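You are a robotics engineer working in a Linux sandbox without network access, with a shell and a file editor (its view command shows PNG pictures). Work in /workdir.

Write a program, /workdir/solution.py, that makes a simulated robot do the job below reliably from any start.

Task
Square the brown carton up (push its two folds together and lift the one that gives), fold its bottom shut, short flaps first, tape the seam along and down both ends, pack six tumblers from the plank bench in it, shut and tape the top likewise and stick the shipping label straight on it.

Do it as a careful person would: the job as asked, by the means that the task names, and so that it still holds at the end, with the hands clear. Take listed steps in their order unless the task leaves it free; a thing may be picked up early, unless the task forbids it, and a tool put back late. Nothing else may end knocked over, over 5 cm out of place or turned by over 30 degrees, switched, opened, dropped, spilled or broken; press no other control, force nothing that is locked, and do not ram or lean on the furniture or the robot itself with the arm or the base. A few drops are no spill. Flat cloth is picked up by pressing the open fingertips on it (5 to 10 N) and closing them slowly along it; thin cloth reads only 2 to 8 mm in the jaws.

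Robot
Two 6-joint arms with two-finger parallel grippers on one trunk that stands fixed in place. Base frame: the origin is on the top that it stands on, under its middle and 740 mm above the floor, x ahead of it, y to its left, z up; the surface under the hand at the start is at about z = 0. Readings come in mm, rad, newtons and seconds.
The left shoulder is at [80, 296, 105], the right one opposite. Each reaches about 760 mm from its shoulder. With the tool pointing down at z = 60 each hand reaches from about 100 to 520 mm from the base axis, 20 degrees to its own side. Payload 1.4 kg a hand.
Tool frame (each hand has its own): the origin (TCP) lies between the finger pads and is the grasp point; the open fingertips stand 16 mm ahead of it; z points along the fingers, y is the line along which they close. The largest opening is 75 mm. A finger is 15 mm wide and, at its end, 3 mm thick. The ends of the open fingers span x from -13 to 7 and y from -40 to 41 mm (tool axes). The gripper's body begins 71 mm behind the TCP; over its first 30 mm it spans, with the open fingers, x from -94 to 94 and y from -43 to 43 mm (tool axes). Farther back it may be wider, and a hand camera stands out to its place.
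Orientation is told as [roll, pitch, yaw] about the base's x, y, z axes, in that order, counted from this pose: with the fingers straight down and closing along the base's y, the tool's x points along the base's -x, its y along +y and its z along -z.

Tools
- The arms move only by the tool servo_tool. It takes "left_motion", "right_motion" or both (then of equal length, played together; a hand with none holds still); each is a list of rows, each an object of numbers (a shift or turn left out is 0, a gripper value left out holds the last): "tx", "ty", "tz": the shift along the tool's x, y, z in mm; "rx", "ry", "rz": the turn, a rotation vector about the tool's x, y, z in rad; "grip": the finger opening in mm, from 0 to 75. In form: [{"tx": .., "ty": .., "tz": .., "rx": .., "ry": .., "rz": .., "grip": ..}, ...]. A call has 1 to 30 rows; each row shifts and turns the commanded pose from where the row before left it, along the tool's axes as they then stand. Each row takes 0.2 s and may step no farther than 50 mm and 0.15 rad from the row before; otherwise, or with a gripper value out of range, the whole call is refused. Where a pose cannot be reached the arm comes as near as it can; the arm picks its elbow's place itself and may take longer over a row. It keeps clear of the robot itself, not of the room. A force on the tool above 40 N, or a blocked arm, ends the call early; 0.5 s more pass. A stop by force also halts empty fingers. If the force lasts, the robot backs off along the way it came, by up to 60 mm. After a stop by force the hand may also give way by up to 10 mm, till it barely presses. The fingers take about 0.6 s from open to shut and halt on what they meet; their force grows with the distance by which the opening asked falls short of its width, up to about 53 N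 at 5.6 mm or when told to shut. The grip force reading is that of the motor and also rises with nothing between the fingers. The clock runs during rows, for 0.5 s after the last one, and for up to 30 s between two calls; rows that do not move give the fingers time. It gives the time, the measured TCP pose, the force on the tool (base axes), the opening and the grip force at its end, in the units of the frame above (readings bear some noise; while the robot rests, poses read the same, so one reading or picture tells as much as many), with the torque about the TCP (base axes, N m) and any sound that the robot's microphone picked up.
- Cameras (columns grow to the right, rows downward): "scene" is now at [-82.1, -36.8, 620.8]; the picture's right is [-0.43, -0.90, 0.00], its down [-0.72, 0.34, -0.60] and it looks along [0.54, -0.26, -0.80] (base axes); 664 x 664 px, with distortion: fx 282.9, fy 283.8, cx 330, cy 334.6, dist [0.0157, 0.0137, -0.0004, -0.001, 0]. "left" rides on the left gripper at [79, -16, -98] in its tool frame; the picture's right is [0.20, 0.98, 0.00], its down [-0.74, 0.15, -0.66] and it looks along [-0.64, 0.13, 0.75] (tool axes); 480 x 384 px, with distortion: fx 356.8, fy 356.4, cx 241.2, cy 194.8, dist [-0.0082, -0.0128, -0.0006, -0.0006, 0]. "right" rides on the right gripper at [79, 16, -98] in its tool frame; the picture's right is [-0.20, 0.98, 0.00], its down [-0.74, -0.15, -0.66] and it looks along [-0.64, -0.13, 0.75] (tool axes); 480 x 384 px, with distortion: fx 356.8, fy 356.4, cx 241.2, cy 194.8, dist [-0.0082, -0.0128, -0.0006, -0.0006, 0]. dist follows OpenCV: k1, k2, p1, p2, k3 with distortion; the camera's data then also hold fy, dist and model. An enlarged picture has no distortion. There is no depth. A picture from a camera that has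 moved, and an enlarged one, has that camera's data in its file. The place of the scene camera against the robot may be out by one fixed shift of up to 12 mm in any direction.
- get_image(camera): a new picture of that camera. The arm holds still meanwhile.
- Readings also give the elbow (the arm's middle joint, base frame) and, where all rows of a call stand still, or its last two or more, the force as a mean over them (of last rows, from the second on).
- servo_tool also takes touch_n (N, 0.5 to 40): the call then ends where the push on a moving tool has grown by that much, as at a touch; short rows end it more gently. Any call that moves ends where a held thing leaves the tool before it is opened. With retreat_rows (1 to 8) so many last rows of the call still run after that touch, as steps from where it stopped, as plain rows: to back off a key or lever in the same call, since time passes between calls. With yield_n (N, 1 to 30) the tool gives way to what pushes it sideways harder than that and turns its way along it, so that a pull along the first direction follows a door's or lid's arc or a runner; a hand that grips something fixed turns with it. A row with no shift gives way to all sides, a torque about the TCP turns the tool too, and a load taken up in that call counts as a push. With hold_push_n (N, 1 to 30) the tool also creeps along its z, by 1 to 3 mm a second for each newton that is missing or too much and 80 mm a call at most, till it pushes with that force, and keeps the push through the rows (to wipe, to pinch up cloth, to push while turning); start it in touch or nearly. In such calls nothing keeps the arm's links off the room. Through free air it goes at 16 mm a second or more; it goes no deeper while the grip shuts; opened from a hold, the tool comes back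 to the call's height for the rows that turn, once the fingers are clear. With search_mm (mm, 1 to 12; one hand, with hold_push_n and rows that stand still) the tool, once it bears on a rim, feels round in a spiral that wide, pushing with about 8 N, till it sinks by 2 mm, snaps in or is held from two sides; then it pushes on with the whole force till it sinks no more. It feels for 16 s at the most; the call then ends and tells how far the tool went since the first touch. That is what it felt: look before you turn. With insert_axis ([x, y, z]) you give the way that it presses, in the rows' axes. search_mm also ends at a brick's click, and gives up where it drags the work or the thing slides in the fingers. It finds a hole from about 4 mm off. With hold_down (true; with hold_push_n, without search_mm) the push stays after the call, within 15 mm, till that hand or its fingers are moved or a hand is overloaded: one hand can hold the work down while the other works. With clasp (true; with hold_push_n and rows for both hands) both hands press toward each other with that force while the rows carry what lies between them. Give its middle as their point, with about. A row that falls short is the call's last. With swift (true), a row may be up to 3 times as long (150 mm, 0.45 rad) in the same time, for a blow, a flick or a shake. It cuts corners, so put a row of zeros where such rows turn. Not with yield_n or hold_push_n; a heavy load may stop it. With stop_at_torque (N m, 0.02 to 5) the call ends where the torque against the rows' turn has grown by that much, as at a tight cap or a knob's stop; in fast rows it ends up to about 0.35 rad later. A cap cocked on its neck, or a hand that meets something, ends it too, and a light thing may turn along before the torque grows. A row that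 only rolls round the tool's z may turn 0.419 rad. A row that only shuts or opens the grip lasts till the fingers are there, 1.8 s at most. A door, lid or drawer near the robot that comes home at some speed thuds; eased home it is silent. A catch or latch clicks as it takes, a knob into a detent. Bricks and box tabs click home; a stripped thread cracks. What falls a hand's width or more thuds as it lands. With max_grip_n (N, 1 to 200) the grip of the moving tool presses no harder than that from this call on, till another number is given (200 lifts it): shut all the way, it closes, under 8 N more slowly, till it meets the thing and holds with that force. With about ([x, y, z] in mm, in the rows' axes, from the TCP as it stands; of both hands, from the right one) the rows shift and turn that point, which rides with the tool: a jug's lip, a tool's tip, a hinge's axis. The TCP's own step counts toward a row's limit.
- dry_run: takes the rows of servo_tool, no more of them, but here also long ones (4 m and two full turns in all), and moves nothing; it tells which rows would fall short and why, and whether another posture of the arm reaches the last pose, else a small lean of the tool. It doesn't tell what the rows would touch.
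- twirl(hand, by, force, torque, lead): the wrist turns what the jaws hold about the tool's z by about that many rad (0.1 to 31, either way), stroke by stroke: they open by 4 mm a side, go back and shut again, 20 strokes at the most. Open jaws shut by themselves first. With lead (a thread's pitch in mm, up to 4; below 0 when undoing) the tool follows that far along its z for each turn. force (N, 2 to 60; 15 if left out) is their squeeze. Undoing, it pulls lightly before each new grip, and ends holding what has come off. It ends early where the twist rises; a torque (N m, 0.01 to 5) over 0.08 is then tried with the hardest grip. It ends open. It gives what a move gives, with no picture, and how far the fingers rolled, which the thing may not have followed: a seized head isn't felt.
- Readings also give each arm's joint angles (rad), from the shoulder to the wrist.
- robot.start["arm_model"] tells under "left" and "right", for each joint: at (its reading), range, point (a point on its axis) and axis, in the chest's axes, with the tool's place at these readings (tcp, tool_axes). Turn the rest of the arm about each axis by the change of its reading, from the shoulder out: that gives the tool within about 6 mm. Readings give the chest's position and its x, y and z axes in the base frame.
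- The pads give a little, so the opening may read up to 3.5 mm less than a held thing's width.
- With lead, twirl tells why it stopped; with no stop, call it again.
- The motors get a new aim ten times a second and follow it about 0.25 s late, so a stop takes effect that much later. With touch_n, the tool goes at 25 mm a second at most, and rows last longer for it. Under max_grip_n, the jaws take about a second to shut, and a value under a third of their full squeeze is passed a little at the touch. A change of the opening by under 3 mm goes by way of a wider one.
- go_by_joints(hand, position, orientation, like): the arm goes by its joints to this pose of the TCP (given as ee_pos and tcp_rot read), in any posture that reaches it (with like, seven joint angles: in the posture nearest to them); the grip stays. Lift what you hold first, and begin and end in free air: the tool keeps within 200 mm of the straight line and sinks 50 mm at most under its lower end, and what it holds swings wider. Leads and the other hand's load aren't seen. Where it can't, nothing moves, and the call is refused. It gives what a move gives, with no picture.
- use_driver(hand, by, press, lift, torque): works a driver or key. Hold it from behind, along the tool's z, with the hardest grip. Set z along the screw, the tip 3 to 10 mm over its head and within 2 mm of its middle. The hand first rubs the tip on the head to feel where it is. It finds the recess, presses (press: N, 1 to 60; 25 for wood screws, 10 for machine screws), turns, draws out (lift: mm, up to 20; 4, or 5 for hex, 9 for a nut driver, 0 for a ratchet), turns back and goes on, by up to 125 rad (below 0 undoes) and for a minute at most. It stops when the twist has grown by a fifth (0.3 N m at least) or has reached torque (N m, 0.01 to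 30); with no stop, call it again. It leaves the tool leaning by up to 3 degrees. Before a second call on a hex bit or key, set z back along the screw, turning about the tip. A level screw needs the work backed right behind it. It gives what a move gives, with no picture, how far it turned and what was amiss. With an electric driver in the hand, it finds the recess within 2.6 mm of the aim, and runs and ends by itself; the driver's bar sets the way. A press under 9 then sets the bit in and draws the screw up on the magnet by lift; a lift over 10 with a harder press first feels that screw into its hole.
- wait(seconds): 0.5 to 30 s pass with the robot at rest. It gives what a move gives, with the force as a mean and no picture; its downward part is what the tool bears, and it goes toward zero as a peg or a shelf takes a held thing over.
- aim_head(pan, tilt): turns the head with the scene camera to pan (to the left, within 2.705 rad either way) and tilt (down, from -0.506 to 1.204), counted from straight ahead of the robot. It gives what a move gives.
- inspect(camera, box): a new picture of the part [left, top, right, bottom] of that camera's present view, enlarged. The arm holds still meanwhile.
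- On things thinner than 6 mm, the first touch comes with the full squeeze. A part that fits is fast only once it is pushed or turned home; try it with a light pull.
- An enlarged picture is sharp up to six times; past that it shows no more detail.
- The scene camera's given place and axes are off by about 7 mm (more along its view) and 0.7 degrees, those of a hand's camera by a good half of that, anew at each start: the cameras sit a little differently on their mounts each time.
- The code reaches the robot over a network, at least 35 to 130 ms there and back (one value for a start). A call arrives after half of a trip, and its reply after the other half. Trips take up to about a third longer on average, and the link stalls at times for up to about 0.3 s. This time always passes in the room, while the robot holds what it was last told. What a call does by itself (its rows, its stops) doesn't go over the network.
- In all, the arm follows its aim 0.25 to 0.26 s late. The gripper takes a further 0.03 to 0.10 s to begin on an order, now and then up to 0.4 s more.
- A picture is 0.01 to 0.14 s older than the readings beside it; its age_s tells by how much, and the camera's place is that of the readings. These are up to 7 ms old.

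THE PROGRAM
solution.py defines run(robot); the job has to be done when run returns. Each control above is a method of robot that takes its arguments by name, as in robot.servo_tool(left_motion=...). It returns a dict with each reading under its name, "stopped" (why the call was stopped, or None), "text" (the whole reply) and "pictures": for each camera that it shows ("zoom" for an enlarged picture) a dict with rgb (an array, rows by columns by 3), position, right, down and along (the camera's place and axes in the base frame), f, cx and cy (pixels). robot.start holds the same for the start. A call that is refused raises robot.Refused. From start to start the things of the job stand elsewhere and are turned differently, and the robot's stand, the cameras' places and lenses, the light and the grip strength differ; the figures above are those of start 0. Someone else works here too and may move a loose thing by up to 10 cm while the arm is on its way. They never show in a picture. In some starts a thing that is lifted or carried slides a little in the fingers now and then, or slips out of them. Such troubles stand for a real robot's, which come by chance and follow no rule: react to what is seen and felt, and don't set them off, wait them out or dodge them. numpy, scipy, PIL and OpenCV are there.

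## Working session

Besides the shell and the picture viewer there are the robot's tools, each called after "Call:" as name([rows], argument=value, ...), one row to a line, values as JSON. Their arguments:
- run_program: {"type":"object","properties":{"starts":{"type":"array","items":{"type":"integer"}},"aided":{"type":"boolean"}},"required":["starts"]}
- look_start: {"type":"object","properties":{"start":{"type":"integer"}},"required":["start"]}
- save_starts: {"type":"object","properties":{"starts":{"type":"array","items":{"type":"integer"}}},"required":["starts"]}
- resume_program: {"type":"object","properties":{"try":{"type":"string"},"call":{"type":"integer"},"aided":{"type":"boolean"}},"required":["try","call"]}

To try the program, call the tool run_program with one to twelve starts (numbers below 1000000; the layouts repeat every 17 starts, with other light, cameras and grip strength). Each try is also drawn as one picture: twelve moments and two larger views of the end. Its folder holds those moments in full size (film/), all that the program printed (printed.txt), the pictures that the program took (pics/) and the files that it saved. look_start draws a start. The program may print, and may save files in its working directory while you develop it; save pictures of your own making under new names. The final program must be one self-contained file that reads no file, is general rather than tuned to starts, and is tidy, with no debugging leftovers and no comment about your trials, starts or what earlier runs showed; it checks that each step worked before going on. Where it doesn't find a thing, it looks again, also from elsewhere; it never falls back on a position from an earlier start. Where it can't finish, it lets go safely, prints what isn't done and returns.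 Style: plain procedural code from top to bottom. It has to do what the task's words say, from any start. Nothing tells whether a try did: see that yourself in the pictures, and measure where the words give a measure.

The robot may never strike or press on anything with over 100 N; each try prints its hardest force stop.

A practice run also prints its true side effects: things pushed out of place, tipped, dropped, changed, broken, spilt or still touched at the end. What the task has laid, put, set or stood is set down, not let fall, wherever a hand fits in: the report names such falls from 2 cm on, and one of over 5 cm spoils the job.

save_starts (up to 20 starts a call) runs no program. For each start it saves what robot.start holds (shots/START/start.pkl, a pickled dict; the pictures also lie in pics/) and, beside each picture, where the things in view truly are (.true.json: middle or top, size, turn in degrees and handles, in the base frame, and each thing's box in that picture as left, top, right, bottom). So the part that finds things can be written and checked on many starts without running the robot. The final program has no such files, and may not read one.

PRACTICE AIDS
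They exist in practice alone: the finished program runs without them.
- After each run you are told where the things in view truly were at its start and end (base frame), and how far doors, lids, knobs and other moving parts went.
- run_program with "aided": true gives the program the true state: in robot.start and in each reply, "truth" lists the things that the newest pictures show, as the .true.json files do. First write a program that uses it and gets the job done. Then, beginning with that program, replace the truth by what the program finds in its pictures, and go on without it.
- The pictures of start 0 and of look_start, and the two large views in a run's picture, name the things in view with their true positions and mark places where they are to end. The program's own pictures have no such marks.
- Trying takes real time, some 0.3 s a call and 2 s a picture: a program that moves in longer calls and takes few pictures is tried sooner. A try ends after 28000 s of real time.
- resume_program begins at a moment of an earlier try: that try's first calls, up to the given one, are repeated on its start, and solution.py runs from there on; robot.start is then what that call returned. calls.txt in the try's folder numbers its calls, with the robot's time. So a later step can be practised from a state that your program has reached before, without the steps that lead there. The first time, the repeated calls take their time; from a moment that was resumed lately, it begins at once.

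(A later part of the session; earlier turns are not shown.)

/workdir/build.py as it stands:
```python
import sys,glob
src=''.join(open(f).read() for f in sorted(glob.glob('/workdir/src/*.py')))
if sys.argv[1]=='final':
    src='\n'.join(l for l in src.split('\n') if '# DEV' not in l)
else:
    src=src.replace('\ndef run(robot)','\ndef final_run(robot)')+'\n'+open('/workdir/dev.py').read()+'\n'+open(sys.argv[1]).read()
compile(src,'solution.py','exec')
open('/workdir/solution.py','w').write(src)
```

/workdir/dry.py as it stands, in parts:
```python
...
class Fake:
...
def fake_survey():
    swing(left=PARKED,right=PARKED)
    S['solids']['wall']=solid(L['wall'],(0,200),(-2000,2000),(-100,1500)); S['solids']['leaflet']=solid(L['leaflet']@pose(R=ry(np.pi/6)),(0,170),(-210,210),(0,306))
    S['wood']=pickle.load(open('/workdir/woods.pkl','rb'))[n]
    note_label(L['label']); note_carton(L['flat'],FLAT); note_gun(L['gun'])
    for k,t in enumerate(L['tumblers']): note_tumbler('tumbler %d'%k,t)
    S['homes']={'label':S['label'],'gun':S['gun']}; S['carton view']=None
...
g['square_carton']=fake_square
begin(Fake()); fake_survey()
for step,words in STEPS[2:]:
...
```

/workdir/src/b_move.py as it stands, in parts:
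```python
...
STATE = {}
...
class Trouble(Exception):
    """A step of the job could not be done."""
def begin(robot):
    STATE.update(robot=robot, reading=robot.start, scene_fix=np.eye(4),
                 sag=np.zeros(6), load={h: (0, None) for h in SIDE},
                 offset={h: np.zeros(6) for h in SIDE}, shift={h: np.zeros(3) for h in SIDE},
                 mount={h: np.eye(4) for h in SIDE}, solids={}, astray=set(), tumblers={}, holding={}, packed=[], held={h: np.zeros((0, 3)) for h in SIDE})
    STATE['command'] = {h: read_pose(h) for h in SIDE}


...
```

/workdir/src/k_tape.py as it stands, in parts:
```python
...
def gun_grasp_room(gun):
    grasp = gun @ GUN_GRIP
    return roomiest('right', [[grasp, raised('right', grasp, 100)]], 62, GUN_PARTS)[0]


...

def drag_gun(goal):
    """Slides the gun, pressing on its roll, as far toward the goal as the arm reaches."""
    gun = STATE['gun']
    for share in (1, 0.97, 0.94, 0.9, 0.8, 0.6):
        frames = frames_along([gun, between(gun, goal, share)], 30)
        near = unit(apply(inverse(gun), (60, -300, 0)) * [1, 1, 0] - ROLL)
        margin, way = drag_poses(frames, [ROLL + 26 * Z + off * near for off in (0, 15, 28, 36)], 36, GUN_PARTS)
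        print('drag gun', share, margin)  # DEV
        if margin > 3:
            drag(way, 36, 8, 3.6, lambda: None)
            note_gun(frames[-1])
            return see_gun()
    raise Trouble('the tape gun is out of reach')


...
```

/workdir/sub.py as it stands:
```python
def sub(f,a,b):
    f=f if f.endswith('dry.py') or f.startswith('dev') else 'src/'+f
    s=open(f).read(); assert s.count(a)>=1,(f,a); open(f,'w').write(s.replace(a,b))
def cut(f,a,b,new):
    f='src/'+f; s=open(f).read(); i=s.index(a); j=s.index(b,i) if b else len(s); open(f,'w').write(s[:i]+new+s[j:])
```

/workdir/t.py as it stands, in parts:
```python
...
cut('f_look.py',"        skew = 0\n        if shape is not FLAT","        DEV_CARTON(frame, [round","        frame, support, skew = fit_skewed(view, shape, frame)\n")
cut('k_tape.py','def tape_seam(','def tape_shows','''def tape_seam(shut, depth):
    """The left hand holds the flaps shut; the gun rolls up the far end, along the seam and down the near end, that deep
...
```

```bash
cd /workdir && cat src/i_turn.py src/j_flaps.py
```

```text
# ---------------------------------------------------------------- squaring the carton and turning it over

SQUARING_SITE, STANDING_SITE, SITE = place(192, -22, -90), place(195, -5, -90), place(192, -40, 10)
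TRUNK_CLEAR = 52


def flat_route():
    """The frames through which the flat carton is dragged to its site, clear of what stands on the bench."""
    outline = pieces_of(loop(rectangle(-170, 170, -115, 115, 6)))[:, 0]
    boxes = [STATE['solids'][name] for name in ('feeder', 'leaflet', 'gun', 'handle')]
    start, best = STATE['carton'], (-np.inf, None)
    half_way = between(start, SQUARING_SITE, 0.5)
    detours = sorted(itertools.product((0, -25, -50, -80, -110), (0, -60, -120), (0, 12, -12, 24)), key=lambda d: np.abs(d).sum())
    for dx, dy, turn in detours:
        frames = frames_along([start, shifted(half_way, (dx, dy, 0)) @ place(0, 0, turn), SQUARING_SITE], 35)
        best = max(best, (min(22, sweep_room(frames, outline, boxes)) - 1e-3 * len(frames), frames), key=lambda option: option[0])
        if best[0] > 21:
            break
    print('route', best[0], len(best[1]))  # DEV
    return best[1]


def wedge(azimuth, tilt, up):
    """Tilted fingers, one above the other."""
    return tool_axes(leaning(azimuth, tilt)[:, 2], up * Z)


def square_carton():
    """The left fingertips stop one fold. A right fingertip pushes the other toward it, lifts it and swings it well past
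    upright, since the card springs back. The fold gives only if it is pushed at the crease between its two layers."""
    sheet, point = STATE['carton'] @ place(0, 0, 90), vec(2, -37.5, 16)
    onward = sheet[:3, 1]

    def stop(z, push=0, down=0):
        return pushing('left', sheet @ fingers_at((0, 180, z), wedge(-1.15, 0.65, -1)), -push * onward - down * Z)

    def lifter(spot, push=0, up=0):
        return pushing('right', sheet @ fingers_at((0, *spot), wedge(1.43, 0.42, 1), point), push * onward + up * Z, point)

    def tip():
        return tip_in(sheet, 'right', point)[1:]

    def span():
        return np.linalg.norm(tip() - tip_in(sheet, 'left')[1:])

    def along_arc(*stations):
        return [lifter(fold + (140 - 140 * np.cos(np.radians(angle)), 140 * np.sin(np.radians(angle)) - 5), push, up)
                for angle, push, up in stations]

    travel({'left': 0, 'right': 75}, left=stop(60), right=lifter((-185, 60)))
    confirm_carton()
    move(step=15, left=stop(22), right=lifter((-185, 22)))
    left_level, level = feel_down('left', stop(0)), feel_down('right', lifter((-185, 0)), point)
    for height in (8.2, 9.6, 7.2, 8.4, 10.8):
        move(step=3, left=stop(left_level, 0, 5), right=lifter((-185, level + 3)))
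        move(step=5, right=[lifter((-162, level + 3)), lifter((-156, level + 3), 2)])
        fold, flat_span, lead = vec(tip()[0], level + height), span(), np.zeros(2)
        if not 326 < flat_span < 345:
            raise Trouble('the fingertips have missed the folds')
        move(step=4, right=lifter(fold - (12, 2)))
        for short in (5, 4, 3):
            move(step=3, right=lifter(fold + lead - (short, 0)))
            lead += 0.8 * (fold - (short, 0) - tip())
        move(step=4, right=lifter(fold + lead, 3, 0.7))
        print('   fold', height, round(flat_span), (tip() - fold).round(1))  # DEV
        if tip()[0] < fold[0] + 4:
            fold = tip()
            move(step=8, left=stop(left_level, 5, 5), right=along_arc((2, 5, 0.7), (3, 8, 0.7), (8, 10, 0.7), (8, 15, 0.7)))
            if span() > flat_span - 12:
                move(step=8, left=stop(left_level, 4, 5), right=along_arc((16, 14, 0.5), (26, 11, 0), (40, 8, 0)))
                print('   span', round(span() - flat_span), (tip() - fold).round())  # DEV
                if span() < flat_span - 12:
                    break
                move(step=8, left=stop(left_level, 0, 5), right=along_arc((26, 6, 0.5), (12, 5, 0.5), (3, 3, 0.5)))
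        move(step=8, left=stop(left_level, 0, 5), right=[lifter((-165, tip()[1] + 1)), lifter((-185, level + 10))])
    else:
        raise Trouble('the fold does not give')
    move(step=8, left=stop(left_level, 1, 5), right=along_arc((50, 7, 0), (62, 6.5, -1), (75, 6, -2), (90, 6, -4), (100, 4, -8)))
    print('   at 100', (tip() - fold).round())  # DEV
    move(left=[shifted(stop(30), sheet[:3, :3] @ (25, 25, 0)), shifted(stop(90), sheet[:3, :3] @ (50, 45, 0))])
    swing(left=PARKED)
    move(step=8, right=along_arc((110, 2, -8), (120, 1, -8), (135, 2, -12)))
    print('   at 135', (tip() - fold).round())  # DEV
    pause(2)
    move(step=8, right=along_arc((120, 0, -4), (105, 0, -2), (90, 0, 0)) + [lifter((-90, 170))])


def clasp_path(hand, spots, turns, inward, opening):
    """Poses that keep both fingertips on a wall while it turns, with the hand leaning where the arm has most room."""
    outline = hand_points(hand, opening)
    knots = [0, len(spots) // 2, len(spots) - 1]
    options = []
    for first in np.linspace(0.25, 0.75, 11):
        best = [max((min(room(hand, on_wall(spots[k] - back * inward, inward, turns[k] - first * turns[-1], lean), outline)
                         for back in (-15, 12)), lean) for lean in np.radians([15, 22, 30, 37])) for k in knots]
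        options.append((min(best)[0], first, [lean for _, lean in best]))
    margin, first, leans = max(options)
    print('clasp', hand, round(margin), first, np.degrees(leans))  # DEV
    return [on_wall(spot, inward, turn - first * turns[-1], np.interp(k, knots, leans))
            for k, (spot, turn) in enumerate(zip(spots, turns))]


def roll_over(frame, half, goal):
    """Clasps the two walls that stand half from the middle along the frame's y, and tips the carton's top away from
    the robot by a quarter turn, with its middle ending over the goal."""
    def beside(hand, centre):
        return raised(hand, on_wall(centre - (half + 25) * inward[hand], inward[hand], 0 * Z, 0.6), 70)

    axis, carton = frame[:3, 1], STATE['carton']
    middle = apply(carton, STATE['shape']['height'] * Z)
    outline = apply(carton, carton_panels(**STATE['shape'])[0].reshape(-1, 3)) - middle
    shares = np.r_[0, np.linspace(0, 0.82, 8), 0.82, 1]
    lifts = np.r_[0, np.full(8, 18), 0, -3]
    centres = []
    for share, lift in zip(shares, lifts):
        behind, _, below = (outline @ turn_matrix(axis * np.pi / 2 * share).T).min(0)
        x, y, _ = middle + share * (goal[:3, 3] - middle)
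        centres.append(vec(max(x, TRUNK_CLEAR - behind) if 0 < share < 1 else x, y, lift - below))
    turns = [axis * np.pi / 2 * min(share, 0.82) for share in shares]
    inward = {h: -SIDE[h] * axis for h in SIDE}
    across = [half * axis - (STATE['shape'] is TUBE) * ASKEW * turn_matrix(turn)[:, 2] for turn in turns]
    paths = {h: clasp_path(h, centres + SIDE[h] * np.array(across), turns, inward[h], 30) for h in SIDE}
    travel({h: 30 for h in SIDE}, **{h: beside(h, centres[0]) for h in SIDE})
    confirm_carton()
    move(**{h: shifted(paths[h][0], -12 * inward[h]) for h in SIDE})
    pushes = np.r_[np.full(len(shares) - 1, 6), 3]
    held = {h: [pushing(h, T, push * inward[h] + 0.5 * Z) for T, push in zip(paths[h], pushes)] for h in SIDE}
    move(step=6, **{h: held[h][0] for h in SIDE})
    move(step=12, turn=0.07, **{h: held[h][1:] for h in SIDE})
    move(step=8, **{h: shifted(paths[h][-1], -12 * inward[h]) for h in SIDE})
    move(**{h: beside(h, centres[-1]) for h in SIDE})


def turn_by_flap(goal):
    """Holds an upright long flap of the standing carton and slides it round to the goal."""
    start, rim, options = STATE['carton'], 234, []
    for hand, side, along, tilt, roll, end in itertools.product(
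            SIDE, (1, -1), (-70, 0, 70), (-0.7, -0.5, 0.5, 0.7), (0, np.pi), (goal, goal @ place(0, 0, 180))):
        grasp = pose((along, 72 * side, rim - 20), ry(tilt) @ rz(roll) @ TOOL_DOWN)
        clear = pose((along, 72 * side, rim + 20), ry(np.sign(tilt) * 1.0) @ rz(roll) @ TOOL_DOWN)
        outline = hand_points(hand, 30)
        body = apply(grasp, outline[outline[:, 2] < -65])
        poses = [start @ clear, *(between(start, end, share) @ grasp for share in np.linspace(0, 1, 5)), end @ clear]
        if (body[np.abs(body[:, 0]) < 115, 2] > rim + 8).all() and min(reach_margin(hand, T) for T in poses) > 0:
            options.append((min(clearance(hand, T, outline, ['carton']) for T in poses), hand, poses))
    margin, hand, poses = max(options, key=lambda option: option[0], default=(-1, None, None))
    print('turn by flap', margin, hand)  # DEV
    if margin < 0:
        raise Trouble('no hand can turn the carton round')
    park(OTHER[hand])
    travel({hand: 36}, **{hand: poses[0]})
    move(step=15, **{hand: poses[1]})
    set_grip(hand, 0, max_grip_n=200)
    move(turn=0.08, **{hand: [shifted(T, 3 * Z) for T in poses[1:-1]] + [poses[-2]]})
    set_grip(hand, 36)
    move(**{hand: poses[-1]})
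    note_carton(goal, STATE['shape'])
    park(hand)


# ---------------------------------------------------------------- flaps

def fold_flap_pair(frame, half, hinge, leans, yaw, opening, furthest):
    """Both hands at once fold the two upper flaps that stand half from the middle along the frame's y, and hold them
    for a while. The fingers' lean from upright goes from the first value to the second as the flaps come level."""
    def at(hand, angle, push=0.0, off=0.0):
        inward, a = -SIDE[hand] * Y, np.radians(angle)
        along, normal = np.cos(a) * Z + np.sin(a) * inward, np.cos(a) * inward - np.sin(a) * Z
        R = leaning((yaw - np.pi / 2) * SIDE[hand], np.radians(np.interp(angle, (0, 90), leans)))
        tip = hinge * Z - half * inward + 53 * along - (2 + off) * normal
        return pushing(hand, frame @ fingers_at(tip, R), push * frame[:3, :3] @ normal)

    def go(*stations):
        move(step=10, **{h: [at(h, *station) for station in stations] for h in SIDE})
        print('   fold', stations[-1], *(tip_in(frame, h).round() for h in SIDE))  # DEV

    travel({h: opening for h in SIDE}, **{h: raised(h, at(h, 0, 0, 25), 40) for h in SIDE})
    confirm_carton()
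    go((0, 0, 20), (0, 0, 5), (15, 1.5), (30, 3), (45, 4))
    go(*((angle, 4) for angle in np.linspace(60, furthest, 6)), (furthest, 7))
    pause(4)
    go(*((angle,) for angle in np.linspace(furthest - 15, furthest - 75, 5)))
    move(**{h: raised(h, shifted(aim(h), 35 * SIDE[h] * frame[:3, 1]), 40) for h in SIDE})
    park('left', 'right')


def at_top_end(hand, carton, inward, z):
    """The fingertips at the hand's own end of the upright carton, measured from that short flap's hinge."""
    if hand == 'left':
        return carton @ fingers_at((102 - inward, 33, 91 + z), leaning(-np.pi / 2, 0.35))
    return carton @ fingers_at((inward - 102, 12, 91 + z), leaning(1.05, 0.9) @ rz(-1.0))


def crease_top_short_flaps(hands):
    """Each of these hands in turn folds its flap down onto the tumblers, while the other backs the carton's far end."""
    carton = STATE['carton']
    travel({h: 0 for h in SIDE}, **{h: raised(h, at_top_end(h, carton, -22, 46), 50) for h in SIDE})
    confirm_carton()
    move(step=15, **{h: at_top_end(h, carton, -22, 46) for h in SIDE})
    for hand in hands:
        stop, inward = OTHER[hand], -SIDE[hand] * carton[:3, 0]
        move(step=15, **{stop: at_top_end(stop, carton, -20, -12)})
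        steer(stop, at_top_end(stop, carton, -3, -12), -1.5 * inward)
        lead = 0 * Z
        for depth, z in ((12, 48), (24, 48), (42, 40)):
            lead = steer(hand, at_top_end(hand, carton, depth, z), 4 * inward, lead)
            carton = carton @ pose((tip_in(carton, stop)[0] - 106 * SIDE[stop], 0, 0))
        steer(hand, at_top_end(hand, carton, 48, 15), inward - 3 * Z)
        bear_down(hand, at_top_end(hand, carton, 42, -14), 6)
        move(step=15, **{stop: [at_top_end(stop, carton, -20, -12), at_top_end(stop, carton, -22, 46)]})
        pause(6)
        snap()  # DEV
        move(step=15, **{hand: [at_top_end(hand, carton, 40, 46), at_top_end(hand, carton, -22, 46)]})
    return carton


def hold_top_short_flaps():
    """Leaves one open finger of the left hand on each short flap."""
    carton = STATE['carton']

    def holder(x, z):
        return at_top_end('left', carton, 102 - x, z)

    move(grips={'left': 75}, left=holder(20, 55), right=at_top_end('right', carton, 38, 46))
    steer('right', at_top_end('right', carton, 38, -8), -3 * Z, within=3, rounds=3)
    lead = steer('left', holder(15, 8), -2 * Z, within=3)
    snap()  # DEV
    lead = steer('left', holder(0, -3), -2 * Z, lead, within=2, rounds=4)
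    move(step=15, right=[at_top_end('right', carton, 34, 15), at_top_end('right', carton, -22, 46)])
    lead = steer('left', holder(0, -4), -4 * Z, lead, within=2.5)
    move(left=shifted(pushing('left', holder(0, -4), -4 * Z - 2.5 * carton[:3, 1]), lead))
    snap()  # DEV


def long_flap_poses(hand, carton, other):
    """Poses for the closed fingers on a long flap: beside it, along its fold, and off it again."""
    spots = ((-25, 90), (-25, 60), (-10, 60), (18, 56), (38, 46), (43, 20), (42, 2), (35, 40), (10, 75))
    side = SIDE[hand]
    turns = (rz(yaw * side) @ leaning(-side * np.pi / 2, lean) @ rz(-side * roll)
             for lean in (1.05, 0.85, 1.2) for yaw in (0.4, 0, 0.7) for roll in (1.5, 1.0, 0))
    margin, poses = roomiest(hand, ([carton @ fingers_at((0, side * (72 - inward), 95 + z), R) for inward, z in spots[:5]]
                                    for R in turns), ignore=['carton'], other=other)
    print('long flap', hand, margin)  # DEV
    return [fingers_at(apply(carton, (0, side * (72 - inward), 95 + z)), poses[0][:3, :3]) for inward, z in spots]


def fold_top_long_flaps():
    """The right long flap takes the short ones over from the left hand, which then folds the other."""
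    carton, poses = STATE['carton'], {}
    for hand in ('right', 'left'):
        inward = -SIDE[hand] * carton[:3, 1]
        way = poses[hand] = long_flap_poses(hand, carton, arm_at(OTHER[hand]))
        travel({hand: 0}, **{hand: way[0]})
        move(step=15, **{hand: way[1:3]})
        lead = steer(hand, way[3], 4.5 * inward - 2 * Z)
        snap()  # DEV
        steer(hand, way[4], 3 * inward - 3 * Z, lead)
        snap()  # DEV
        if hand == 'right':
            move(step=15, left=[shifted(where('left'), 25 * Z), raised('left', shifted(where('left'), 12 * inward), 125)])
            snap()  # DEV
        steer(hand, way[5], inward - 4 * Z)
        bear_down(hand, way[6], 10)
        snap()  # DEV
    pause(6)
    move(step=15, **{h: poses[h][7:] for h in SIDE})
    snap()  # DEV
```

```bash
cd /workdir && python3 - <<'E'
from sub import sub
sub('k_tape.py',"""        drag_gun(goal)
    raise Trouble('the tape gun cannot be brought within reach')""","""        drag_gun(goal)
    if gun_grasp_room(STATE['gun']) < 3:
        raise Trouble('the tape gun cannot be brought within reach')""")
E
grep -n "tape_seam\|tape_shut" dry.py; LAST=tape_bottom ./dd 1 2 9 10 2>&1 | grep -E "####|gun|tape_bottom|TROUBLE|palm"
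```

```text
40:        r['clock']+=0.2*k+0.7; r['stopped']=None; r['text']=''; r['heard']='snap' if 'tape_seam' in names and '<genexpr>' in names else 'rip'
##### 1
palm 25
palm 25
TROUBLE tape_bottom the tape does not run unbroken along the seam and down both ends ['tape_bottom', 'tape_shut']
##### 2
palm 25
palm 25
TROUBLE tape_bottom the tape does not run unbroken along the seam and down both ends ['tape_bottom', 'tape_shut']
##### 9
palm 25
palm 25
TROUBLE tape_bottom the tape does not run unbroken along the seam and down both ends ['tape_bottom', 'tape_shut']
##### 10
palm 25
palm 25
TROUBLE tape_bottom the tape does not run unbroken along the seam and down both ends ['tape_bottom', 'tape_shut']
```

```bash
cd /workdir && python3 - <<'E'
s=open('dry.py').read()
s=s.replace("begin(Fake()); fake_survey()","_ts=tape_seam\ng['tape_seam']=lambda *a:_ts(*a) or True\nbegin(Fake()); fake_survey()")
open('dry.py','w').write(s)
E
./dd 0 9 2>&1 | tail -80; python3 build.py e.py; cat e.py
```

```text
clasp left 34 0.3 [30. 37. 37.]
clasp right 18 0.7 [37. 37. 37.]
clasp left 31 0.3 [30. 37. 37.]
clasp right 26 0.5 [37. 37. 30.]
== turn_upright cpu 3 sim 37 
== pack cpu 4 sim 169 take_tumbler.r.gun=6
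   tight way right 4 [59, 5]
== fold_top_short_flaps cpu 1 sim 44 
   tight way right 4 [7, 7]
long flap right 24.0
   tight way right -8 [7, 27]
long flap left 25
== fold_top cpu 6 sim 60 
palm 14.3
palm 25
== tape_top cpu 6 sim 114 
gun from home 313.2 15.0
drag gun 1 18
   tight way right 29 [-24, 59]
gun from home 0.0 0.0
== return_gun cpu 0 sim 23 
label plan 14 [192. -40.] 10 right 0.0 -1
   tight way right 16 [4, 59]
label [  0. -26.] -0.0 [100.  76.]
== stick_label cpu 1 sim 69 lay_label.r.feeder=-22
== return_feeder cpu 0 sim 0 
##### 9
berth 14 [90. 70.]
route 22.0 7
relocate left 0 [360. 340.]
relocate right 0 [ 360. -200.]
relocate left 0 [280. 400.]
relocate left 0 [200. 440.]
relocate right 0 [ 400. -280.]
relocate right 0 [ 420. -380.]
slide feeder 14
== make_room cpu 7 sim 120 
route 22.0 7
drag 140 1 margin 18
   span -19 [33. 85.]
   at 100 [164. 133.]
   at 135 [239.  94.]
== square_up cpu 2 sim 58 
carry 53 0 margin 14
clasp left 17 0.3 [37. 37. 30.]
clasp right 15 0.4 [37. 37. 22.]
== stand_bottom_up cpu 3 sim 25 
   tight way left 16 [-10, 59]
   tight way right 16 [-10, 59]
== fold_bottom_short_flaps cpu 1 sim 17 travel.l.carton=2 travel.r.carton=2
turn by flap 42.7 right
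   tight way right 4 [59, 4]
   tight way right 10 [4, 59]
== fold_bottom_long_flaps cpu 2 sim 31 travel.r.carton=4
palm 25
palm 25
== tape_bottom cpu 11 sim 118 
clasp left 34 0.3 [30. 37. 37.]
clasp right 18 0.7 [37. 37. 37.]
clasp left 31 0.3 [30. 37. 37.]
clasp right 26 0.5 [37. 37. 30.]
== turn_upright cpu 6 sim 37 
== pack cpu 6 sim 168 
   tight way right 4 [59, 5]
== fold_top_short_flaps cpu 2 sim 44 
   tight way right 4 [7, 7]
long flap right 24.0
   tight way right -8 [7, 27]
long flap left 25
== fold_top cpu 6 sim 60 
palm 14.3
palm 25
== tape_top cpu 7 sim 116 
gun from home 0.0 0.0
== return_gun cpu 0 sim 0 
label plan 14 [192. -40.] 10 left -50.0 1
label [  0. -26.] -0.0 [100.  76.]
== stick_label cpu 3 sim 67 lay_label.l.feeder=-33
slide feeder 14
== return_feeder cpu 0 sim 16 
def experiment(robot):
    DEV['halt']=2; job()
```

Call:
run_program(starts=[0,4,9,1], aided=true)

```text
start 0: the program ran to its end; ended at 1148 s after 606 calls; force stops 0; side effects: none; picture: runs/082_start0/film.png
truly, at the start (base frame, mm): tumbler middle [315.0, -142.0, 29.0], turned -34.0 degrees; brown carton inside top [215.0, -459.0, 74.0], turned -48.0 degrees; tumbler middle [351.0, -256.0, 29.0], turned -64.0 degrees; tumbler middle [171.0, -127.0, 29.0], turned -77.0 degrees; tumbler middle [250.0, -197.0, 29.0], turned -54.0 degrees; tumbler middle [475.0, -276.0, 29.0], turned -133.0 degrees; tumbler middle [272.0, -50.0, 29.0], turned -69.0 degrees; shipping label middle [414.0, -134.0, 75.0], turned -40.0 degrees; brown carton front top flap middle [306.0, -379.0, 2.0], turned to 0.0 degrees (shut 90.0, open 0.0); brown carton left top flap middle [283.0, -359.0, 8.0], turned to 0.0 degrees (shut 90.0, open 0.0); label feeder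 middle [436.0, -109.0, 38.0], turned -40.0 degrees; brown carton back top flap middle [399.0, -483.0, 11.0], turned to 0.0 degrees (shut 90.0, open 0.0); brown carton left wall middle [225.0, -410.0, 8.0], turned to 2.0 degrees (shut 90.0, open 0.0); brown carton back wall middle [338.0, -537.0, 11.0], turned to 178.0 degrees (shut 90.0, open 0.0); brown carton left bottom flap middle [167.0, -462.0, 8.0], turned to 0.0 degrees (shut 90.0, open 0.0); brown carton front bottom flap middle [184.0, -487.0, 2.0], turned to 0.0 degrees (shut 90.0, open 0.0)
truly, at the end (base frame, mm): brown carton middle [177.0, 38.0, 47.0], turned 10.0 degrees; tumbler middle [185.0, 5.0, 33.0], turned 58.0 degrees; shipping label middle [191.0, -56.0, 95.0], turned 100.0 degrees; brown carton back top flap middle [201.0, -68.0, 93.0], turned to 89.8 degrees (shut 90.0, open 0.0)
truly, parts that move: brown carton front top flap turns from 90 (shut) to 0 (open) degrees: 0 at the start, -0.6 to 90.3 on the way, 90.2 at the end; brown carton left top flap turns from 90 (shut) to 0 (open) degrees: 0 at the start, 0 to 113.2 on the way, 89.8 at the end; brown carton back top flap turns from 90 (shut) to 0 (open) degrees: 0 at the start, 0 to 90.3 on the way, 89.8 at the end; brown carton left wall turns from 90 (shut) to 0 (open) degrees: 2 at the start, 2 to 135 on the way, 87.2 at the end; brown carton back wall turns from 90 (shut) to 0 (open) degrees: 178 at the start, 45 to 178 on the way, 92.8 at the end; brown carton left bottom flap turns from 90 (shut) to 0 (open) degrees: 0 at the start, 0 to 152.5 on the way, 89.7 at the end; brown carton front bottom flap turns from 90 (shut) to 0 (open) degrees: 0 at the start, -1.4 to 90.4 on the way, 90 at the end; brown carton back bottom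 flap turns from 90 (shut) to 0 (open) degrees: 0 at the start, -1.8 to 90.3 on the way, 90 at the end
[65] While making room: a tumbler is not where it was
calls 606 clock 1148 real 1233

start 4: the program ran to its end; ended at 949 s after 509 calls; force stops 0; side effects: carton back top is still touched; carton front top is still touched; tape gun is still touched; picture: runs/082_start4/film.png
truly, at the start (base frame, mm): tumbler middle [239.0, -89.0, 29.0], turned -45.0 degrees; tumbler middle [400.0, -301.0, 29.0], turned 38.0 degrees; tumbler middle [239.0, -204.0, 29.0], turned -45.0 degrees; tumbler middle [354.0, -204.0, 29.0], turned -45.0 degrees; tumbler middle [296.0, -146.0, 29.0], turned -45.0 degrees; tumbler middle [182.0, -146.0, 29.0], turned -45.0 degrees; shipping label middle [469.0, -267.0, 75.0], turned -45.0 degrees; label feeder middle [492.0, -243.0, 38.0], turned -45.0 degrees; brown carton left top flap middle [376.0, -387.0, 8.0], turned to 0.0 degrees (shut 90.0, open 0.0); brown carton front top flap middle [400.0, -406.0, 2.0], turned to 0.0 degrees (shut 90.0, open 0.0); brown carton left wall middle [322.0, -442.0, 8.0], turned to 2.0 degrees (shut 90.0, open 0.0); brown carton back top flap middle [499.0, -505.0, 11.0], turned to 0.0 degrees (shut 90.0, open 0.0); brown carton left bottom flap middle [267.0, -497.0, 8.0], turned to 0.0 degrees (shut 90.0, open 0.0); brown carton front bottom flap middle [285.0, -521.0, 2.0], turned to 0.0 degrees (shut 90.0, open 0.0); brown carton back wall middle [442.0, -562.0, 11.0], turned to 178.0 degrees (shut 90.0, open 0.0); brown carton back bottom flap middle [384.0, -620.0, 11.0], turned to 0.0 degrees (shut 90.0, open 0.0)
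truly, at the end (base frame, mm): brown carton middle [174.0, 35.0, 47.0], turned 10.0 degrees; tumbler middle [195.0, -71.0, 33.0], turned 16.0 degrees; tumbler middle [183.0, -1.0, 33.0], turned 47.0 degrees; shipping label middle [469.0, -267.0, 75.0], turned -45.0 degrees; brown carton left top flap middle [125.0, -45.0, 89.0], turned to 89.8 degrees (shut 90.0, open 0.0); brown carton front top flap middle [181.0, 0.0, 93.0], turned to 90.2 degrees (shut 90.0, open 0.0); brown carton back top flap middle [200.0, -70.0, 93.0], turned to 89.9 degrees (shut 90.0, open 0.0); red tape gun middle [362.0, -2.0, 289.0], turned -71.0 degrees; brown carton left wall middle [90.0, -53.0, 47.0], turned to 87.2 degrees (shut 90.0, open 0.0); brown carton back wall middle [206.0, -105.0, 47.0], turned to 92.8 degrees (shut 90.0, open 0.0); brown carton right top flap middle [256.0, -25.0, 89.0], turned to 89.8 degrees (shut 90.0, open 0.0); brown carton front bottom flap middle [181.0, 0.0, 2.0], turned to 90.0 degrees (shut 90.0, open 0.0); brown carton back bottom flap middle [200.0, -70.0, 2.0], turned to 90.0 degrees (shut 90.0, open 0.0); brown carton right wall middle [291.0, -17.0, 47.0], turned to 87.2 degrees (shut 90.0, open 0.0); label feeder middle [492.0, -243.0, 38.0], turned -45.0 degrees
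truly, parts that move: brown carton left top flap turns from 90 (shut) to 0 (open) degrees: 0 at the start, 0 to 112.4 on the way, 89.8 at the end; brown carton front top flap turns from 90 (shut) to 0 (open) degrees: 0 at the start, 0 to 90.3 on the way, 90.2 at the end; brown carton left wall turns from 90 (shut) to 0 (open) degrees: 2 at the start, 2 to 135 on the way, 87.2 at the end; brown carton back top flap turns from 90 (shut) to 0 (open) degrees: 0 at the start, -0.1 to 90.3 on the way, 89.9 at the end; brown carton left bottom flap turns from 90 (shut) to 0 (open) degrees: 0 at the start, 0 to 152.6 on the way, 89.7 at the end; brown carton front bottom flap turns from 90 (shut) to 0 (open) degrees: 0 at the start, 0 to 90.4 on the way, 90 at the end; brown carton back wall turns from 90 (shut) to 0 (open) degrees: 178 at the start, 45 to 178 on the way, 92.8 at the end; brown carton back bottom flap turns from 90 (shut) to 0 (open) degrees: 0 at the start, -0.1 to 90.3 on the way, 90 at the end
[323] While packing the tumblers: the fingers have missed a tumbler
[507] While taping the top: the tape gun is not in the hand as it should be
halted
calls 509 clock 949 real 1018

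start 9: the program ran to its end; ended at 621 s after 311 calls; force stops 0; side effects: none; picture: runs/082_start9/film.png
truly, at the start (base frame, mm): tumbler middle [189.0, 83.0, 29.0], turned -100.0 degrees; brown carton inside top [94.0, -78.0, 74.0], turned -91.0 degrees; tumbler middle [343.0, -130.0, 29.0], turned -110.0 degrees; tumbler middle [199.0, 161.0, 29.0], turned -60.0 degrees; tumbler middle [369.0, 267.0, 29.0], turned -89.0 degrees; tumbler middle [278.0, 168.0, 29.0], turned -63.0 degrees; tumbler middle [208.0, 301.0, 29.0], turned -79.0 degrees; shipping label middle [312.0, 22.0, 75.0], turned -81.0 degrees; carton leaflet middle [588.0, -196.0, 133.0], turned -88.0 degrees; brown carton back top flap middle [213.0, -220.0, 11.0], turned to 0.0 degrees (shut 90.0, open 0.0); red tape gun middle [194.0, -430.0, 29.0], turned 0.0 degrees; label feeder middle [344.0, 26.0, 38.0], turned -81.0 degrees; brown carton back wall middle [132.0, -219.0, 11.0], turned to 178.0 degrees (shut 90.0, open 0.0); brown carton front top flap middle [215.0, -80.0, 2.0], turned to 0.0 degrees (shut 90.0, open 0.0); brown carton left top flap middle [212.0, -50.0, 8.0], turned to 0.0 degrees (shut 90.0, open 0.0); brown carton back bottom flap middle [51.0, -218.0, 11.0], turned to 0.0 degrees (shut 90.0, open 0.0)
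truly, at the end (base frame, mm): brown carton middle [201.0, 73.0, 38.0], turned 150.0 degrees; tumbler middle [358.0, 322.0, 29.0], turned -79.0 degrees; brown carton inside top [241.0, 144.0, 50.0], turned 150.0 degrees; tumbler middle [360.0, -200.0, 29.0], turned -142.0 degrees; tumbler middle [278.0, 403.0, 29.0], turned -10.0 degrees; tumbler middle [198.0, 443.0, 29.0], turned -75.0 degrees; tumbler middle [399.0, -281.0, 29.0], turned 130.0 degrees; tumbler middle [418.0, -360.0, 29.0], turned 179.0 degrees; shipping label middle [410.0, 95.0, 75.0], turned -82.0 degrees; brown carton back top flap middle [228.0, 133.0, 189.0], turned to 1.5 degrees (shut 90.0, open 0.0); brown carton back wall middle [252.0, 176.0, 124.0], turned to 92.8 degrees (shut 90.0, open 0.0); brown carton right top flap middle [125.0, 131.0, 142.0], turned to 17.7 degrees (shut 90.0, open 0.0); brown carton left top flap middle [292.0, 34.0, 143.0], turned to 0.0 degrees (shut 90.0, open 0.0); brown carton right wall middle [138.0, 176.0, 81.0], turned to 87.2 degrees (shut 90.0, open 0.0); brown carton back bottom flap middle [263.0, 195.0, 53.0], turned to 46.8 degrees (shut 90.0, open 0.0); brown carton right bottom flap middle [182.0, 181.0, 48.0], turned to 88.5 degrees (shut 90.0, open 0.0)
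truly, parts that move: brown carton back top flap turns from 90 (shut) to 0 (open) degrees: 0 at the start, 0 to 1.5 on the way, 1.5 at the end; brown carton back wall turns from 90 (shut) to 0 (open) degrees: 178 at the start, 45 to 178 on the way, 92.8 at the end; brown carton front top flap turns from 90 (shut) to 0 (open) degrees: 0 at the start, 0 to 1.2 on the way, 1.1 at the end; brown carton left top flap turns from 90 (shut) to 0 (open) degrees: 0 at the start, 0 to 0 on the way, 0 at the end; brown carton back bottom flap turns from 90 (shut) to 0 (open) degrees: 0 at the start, -0.2 to 90.3 on the way, 46.8 at the end; brown carton left wall turns from 90 (shut) to 0 (open) degrees: 2 at the start, 2 to 135 on the way, 87.2 at the end; brown carton left bottom flap turns from 90 (shut) to 0 (open) degrees: 0 at the start, 0 to 152.4 on the way, 89.6 at the end; brown carton front bottom flap turns from 90 (shut) to 0 (open) degrees: 0 at the start, 0 to 90.3 on the way, 47.8 at the end
[303] While taping the bottom: the carton is not to be seen in the shape that it should have
[309] While taping the bottom: the carton is not to be seen in the shape that it should have
halted
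calls 311 clock 604 real 706

start 1: the program ran to its end; ended at 395 s after 252 calls; force stops 0; side effects: none; picture: runs/082_start1/film.png
truly, at the start (base frame, mm): tumbler middle [195.0, 112.0, 29.0], turned -94.0 degrees; brown carton inside top [70.0, -47.0, 74.0], turned -88.0 degrees; tumbler middle [309.0, 158.0, 29.0], turned -108.0 degrees; tumbler middle [353.0, -70.0, 29.0], turned 85.0 degrees; tumbler middle [124.0, 98.0, 29.0], turned -89.0 degrees; tumbler middle [308.0, 283.0, 29.0], turned -96.0 degrees; tumbler middle [228.0, 220.0, 29.0], turned -58.0 degrees; shipping label middle [432.0, 66.0, 75.0], turned -114.0 degrees; red tape gun middle [258.0, -422.0, 29.0], turned 5.0 degrees; carton leaflet middle [606.0, -262.0, 133.0], turned -86.0 degrees; brown carton back top flap middle [196.0, -183.0, 11.0], turned to 0.0 degrees (shut 90.0, open 0.0); label feeder middle [462.0, 52.0, 38.0], turned -114.0 degrees; brown carton back wall middle [115.0, -186.0, 11.0], turned to 178.0 degrees (shut 90.0, open 0.0); brown carton front top flap middle [191.0, -43.0, 2.0], turned to 0.0 degrees (shut 90.0, open 0.0); brown carton left top flap middle [186.0, -13.0, 8.0], turned to 0.0 degrees (shut 90.0, open 0.0); brown carton back bottom flap middle [33.0, -189.0, 11.0], turned to 0.0 degrees (shut 90.0, open 0.0)
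truly, at the end (base frame, mm): brown carton middle [185.0, 33.0, 117.0], turned -169.0 degrees; tumbler middle [383.0, -140.0, 29.0], turned 73.0 degrees; brown carton inside top [199.0, -38.0, 156.0], turned -169.0 degrees; tumbler middle [407.0, 219.0, 29.0], turned -90.0 degrees; tumbler middle [304.0, 362.0, 29.0], turned -78.0 degrees; tumbler middle [445.0, 302.0, 29.0], turned -25.0 degrees; tumbler middle [363.0, -221.0, 29.0], turned -150.0 degrees; tumbler middle [443.0, -260.0, 29.0], turned -164.0 degrees; shipping label middle [432.0, 66.0, 75.0], turned -114.0 degrees; red tape gun middle [258.0, -422.0, 29.0], turned 5.0 degrees; brown carton back wall middle [208.0, -109.0, 117.0], turned to 92.3 degrees (shut 90.0, open 0.0); brown carton back top flap middle [207.0, -109.0, 35.0], turned to 0.3 degrees (shut 90.0, open 0.0); brown carton back bottom flap middle [202.0, -82.0, 184.0], turned to 51.7 degrees (shut 90.0, open 0.0); brown carton right wall middle [96.0, -58.0, 117.0], turned to 87.7 degrees (shut 90.0, open 0.0); brown carton right bottom flap middle [132.0, -52.0, 159.0], turned to 89.6 degrees (shut 90.0, open 0.0); brown carton front bottom flap middle [191.0, 5.0, 184.0], turned to 51.8 degrees (shut 90.0, open 0.0)
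truly, parts that move: brown carton back top flap turns from 90 (shut) to 0 (open) degrees: 0 at the start, 0 to 0.3 on the way, 0.3 at the end; brown carton back wall turns from 90 (shut) to 0 (open) degrees: 178 at the start, 45 to 178 on the way, 92.3 at the end; brown carton front top flap turns from 90 (shut) to 0 (open) degrees: 0 at the start, 0 to 0.1 on the way, 0.1 at the end; brown carton left top flap turns from 90 (shut) to 0 (open) degrees: 0 at the start, 0 to 0 on the way, 0 at the end; brown carton back bottom flap turns from 90 (shut) to 0 (open) degrees: 0 at the start, -0.3 to 90.3 on the way, 51.7 at the end; brown carton left wall turns from 90 (shut) to 0 (open) degrees: 2 at the start, 2 to 135 on the way, 87.7 at the end; brown carton left bottom flap turns from 90 (shut) to 0 (open) degrees: 0 at the start, 0 to 152.4 on the way, 90 at the end; brown carton front bottom flap turns from 90 (shut) to 0 (open) degrees: 0 at the start, 0 to 90.3 on the way, 51.8 at the end
[99] While making room: a tumbler is not where it was
[227] While taping the bottom: the tape gun has been moved
[250] While taping the bottom: the tape gun has been moved
halted
calls 252 clock 394 real 451
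```

```bash
cd /workdir && HIDE='^\[[0-9]+\] +(flap|confirm |clasp|C=|[A-Z]+b?=)' ./o 082_start1 195 260; echo; ./o 082_start9 240 312
```

```text
/workdir/runs/082_start1
[197] carton [183 -7] -91.1 [0.83 0.4 0.85 2.5 ]
[197] MARK stand_bottom_up clock 296.4 real 334 cpu 42
[200] fold (45, 4) [-0 67 197] [-2 -68 195]
[201] fold (138, 7) [-4 75 115] [-1 -76 113]
[203] fold (np.float64(63.0),) [-1 55 184] [-0 -57 182]
[204] tight way left 15 [-10, 59]
[204] tight way right 16 [-10, 59]
[206] carton [182 -8] -91.8 [0.8 0.49 0.8 0 ]
[206] MARK fold_bottom_short_flaps clock 320.4 real 358 cpu 44
[206] turn by flap 41.282445319535206 right
[206] tight way right 4 [59, -9]
[212] tight way right 16 [-9, 59]
[214] carton [193 -37] 11.1 [0.88 0.88 0 ]
[217] fold (45, 4) [-1 44 203] [0 -43 201]
[218] fold (90, 7) [-2 21 165] [-1 -22 161]
[220] fold (np.float64(15.0),) [-1 59 214] [-1 -61 209]
[223] carton [194 -38] 11.7 [0.79 0.44 0.83 -2.5 ]
[223] MARK fold_bottom_long_flaps clock 360.2 real 397 cpu 49
[225] gun [171.53 -445.92] 5.470157765700848 0.7924528301886793
[227] While taping the bottom: the tape gun has been moved
[227] ['tape_bottom', 'tape_shut', 'take_gun', 'confirm_gun']
[227] MARK trouble2 clock 370.4 real 409 cpu 51
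[235] carton [194 -38] 11.7 [0.78 0.83 -2.5 ]
[244] tumblers [[381.0, -138.0], [440.0, -258.0], [439.0, 303.0], [361.0, -220.0], [403.0, 220.0], [300.0, 363.0]]
[248] gun [171.58 -445.87] 5.441892751001433 0.7735849056603774
[250] While taping the bottom: the tape gun has been moved
[250] ['tape_bottom', 'tape_shut', 'take_gun', 'confirm_gun']
[250] MARK trouble3 clock 394.3 real 449 cpu 58
[252] MARK end clock 394.3 real 451 cpu 58

/workdir/runs/082_start9
[240] fold (90, 7) [2 20 166] [-1 -19 162]
[242] fold (np.float64(15.0),) [-2 60 212] [2 -59 212]
[245] carton [189 -37] 10.5 [0.79 0.43 0.84 -2.5 ]
[245] C=([178,33,117.0],-169,90) Fb=52 I=([192,-37,156.0],-169) Kb=52
[245] flap 2 53 0.92
[245] flap 3 56 0.94
[245] flaps [90, 90, 53, 56]
[245] MARK fold_bottom_long_flaps clock 442.1 real 468 cpu 56
[247] gun [106.77 -445.33] 0.45543585950143706 0.4528301886792453
[249] confirm gun 0.89 [8.6 1.9 0 ] 0.6
[251] STOP ["right hand out of reach, approached as far as the arm can: row 4 (row 4: the arm would meet the robot's body; short by 8.0 mm and 0.0 rad)"]
[252] STOP ["right hand out of reach, approached as far as the arm can: row 1 (row 1: the arm would meet the robot's body; short by 7.0 mm and 0.0 rad)"]
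[254] palm 25
[256] confirm 0.83 0.83 0
[259] carton [190 -37] 9.9 [0.85 -2.5 ]
[259] C=([180,32,116.0],-171,90) I=([192,-39,156.0],-171)
[259] palm 25
[263] gun along, sideways -23.2 -6.5 0.48
[264] roll (-130, -52, 88, 0, 0) [128 -2 -56] [0 1 0] 
[265] roll (-116, -52, 88, 5.5, -1) [109 1 -52] [0 1 0] 
[266] roll (-116, -25, 88, 5.5, -0.5) [109 -0 -28] [0 1 0] rip
[267] roll (-116, -4, 88, 5.5, -0.5) [109 0 -7] [0 1 0] 
[268] roll (-116, -4, 88, 1.5, 0) [113 -1 -8] [0 1 0] rip
[269] roll (-94, 12, 88, 0.5, 3) [111 -6 4] [-1 5 0] 
[270] roll (-88, 12, 88, 1, 5.3) [110 -9 -9] [-1 10 0] 
[271] roll (-48, 12, 88, 1, 5.3) [106 -4 -12] [-12 13 -12] rip
[272] C=([180,32,116.0],-171,90) I=([192,-38,156.0],-171)
[276] roll (-10, 12, 70, 1, 5.3) [66 -19 -12] [-12 15 -12] 
[277] roll (35, 12, 55, 1, 5.3) [28 -29 19] [-12 15 -12] 
[278] roll (70, 12, 42, 1, 5.3) [-0 -49 43] [-12 15 7] 
[279] HEARD snap
[279] roll (92, 12, 35, 1, 5.3) [-122 20 13] [-12 3 12] snap
[280] roll (128, 8, 30, 0, 0) [-128 5 4] [3 -0 1] 
[281] roll (128, -15, 30, 0, 0) [-123 -2 -2] [0 1 0] 
[283] roll (116, -27, 30, -6, 0.7) [-77 -21 -6] [0 14 0] 
[284] roll (116, -52, 30, -6, 0.7) [-56 -24 -8] [0 15 0] 
[285] C=([162,53,41.0],153,23) Fb=48 I=([166,61,123.0],153) Kb=83
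[286] roll (116, -52, 42, -4, 0) [-44 -21 -7] [0 15 0] 
[287] roll (116, -52, 52, -4, 0) [-41 -19 -17] [0 15 0] 
[288] roll (116, -52, 62, -4, 0) [-47 -6 -24] [0 15 0] 
[289] roll (145, 30, 55, 0, 0) [-139 6 22] [0 11 0] 
[302] carton [209 -42] 0.4 [0.33 0.29 0.33 0 ]
[302] C=([201,73,38.0],150,53) I=([241,144,50.0],150) Kb=47 Kt=2 Lt=0 Rt=18
[303] carton [158 -45] 1.8 [0.25 0.2 0.24 0.18 0.35 0 ]
[303] C=([201,73,38.0],150,53) I=([241,144,50.0],150) Kb=47 Kt=2 Lt=0 Rt=18
[303] While taping the bottom: the carton is not to be seen in the shape that it should have
[303] ['tape_bottom', 'tape_shut', 'see_carton']
[303] MARK trouble1 clock 573.2 real 654 cpu 94
[305] C=([201,73,38.0],150,53) I=([241,144,50.0],150) Kb=47 Kt=2 Lt=0 Rt=18
[308] carton [207 -7] -1.1 [0.31 0.3 2.5 ]
[308] C=([201,73,38.0],150,53) I=([241,144,50.0],150) Kb=47 Kt=2 Lt=0 Rt=18
[309] carton [207 -3] -0.0 [0.17 0.19 0.21 0.21 0.28 0 ]
[309] C=([201,73,38.0],150,53) I=([241,144,50.0],150) Kb=47 Kt=2 Lt=0 Rt=18
[309] While taping the bottom: the carton is not to be seen in the shape that it should have
[309] ['look_again', 'see_carton']
[309] MARK trouble2 clock 604.1 real 692 cpu 112
[311] C=([201,73,38.0],150,53) I=([241,144,50.0],150) Kb=47 Kt=2 Lt=0 Rt=18
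[311] MARK end clock 604.1 real 706 cpu 112
```

```bash
cd /workdir && ./o 082_start4 315 326;  ./o 082_start4 485 510; grep -h "gun along" runs/082*/log.txt
```

```text
/workdir/runs/082_start4
[315] shoved [46 -42 40]
[318] carton [189 -38] 9.1 [0.82 0.92 2.5 ]
[318] C=([176,31,48.0],10,90) Ft=1 I=([188,-40,8.0],10) Kt=1 Lt=1 Rt=0
[320] take left [460 120] [-2.7 -2.6]
[323] While packing the tumblers: the fingers have missed a tumbler
[323] ['pack', 'pack_next', 'take_tumbler']
[323] MARK trouble1 clock 639.7 real 683 cpu 75
[325] C=([176,31,48.0],10,90) Ft=1 I=([188,-40,8.0],10) Rt=0
/workdir/runs/082_start4
[485] C=([175,35,47.0],10,90) Ft=90 I=([187,-35,8.0],10) Kt=90 Lt=90 Rt=90
[488] C=([175,35,47.0],10,90) Ft=52 I=([188,-35,8.0],10) Kt=53 Lt=89 Rt=89
[490] carton [188 -33] 10.2 [0.83 0.43 0.88 2.5 ]
[490] C=([175,35,47.0],10,90) I=([188,-35,8.0],10) Kt=53
[490] flap 2 56 0.96
[490] flap 3 53 0.98
[490] flaps [87, 87, 56, 53]
[490] MARK fold_top clock 914.3 real 976 cpu 102
[492] gun [395 -570.36] 35.39572841288795 0.9056603773584906
[494] confirm gun 0.67 [11.2 2.8 0 ] 0.6
[499] palm 14.345669551339768
[501] confirm 0.94 0.92 0
[504] carton [188 -34] 10.7 [0.9 2.5]
[504] C=([174,35,47.0],10,90) Ft=90 Kt=90 Lt=90 Rt=90
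[504] palm 25
[507] gun along, sideways -28.8 -4.1 0.38
[507] While taping the top: the tape gun is not in the hand as it should be
[507] ['tape_top', 'tape_shut', 'tape_seam', 'true_up_gun']
[507] MARK trouble2 clock 949.0 real 1015 cpu 106
[509] C=([174,35,47.0],10,90) Ft=90 Kt=90 Lt=90 Rt=90
[509] MARK end clock 949.0 real 1018 cpu 106
[233] gun along, sideways -10.8 -8.0 0.48
[503] gun along, sideways -6.8 -7.0 0.48
[229] gun along, sideways -10.0 -5.4 0.41
[507] gun along, sideways -28.8 -4.1 0.38
[263] gun along, sideways -23.2 -6.5 0.48
```

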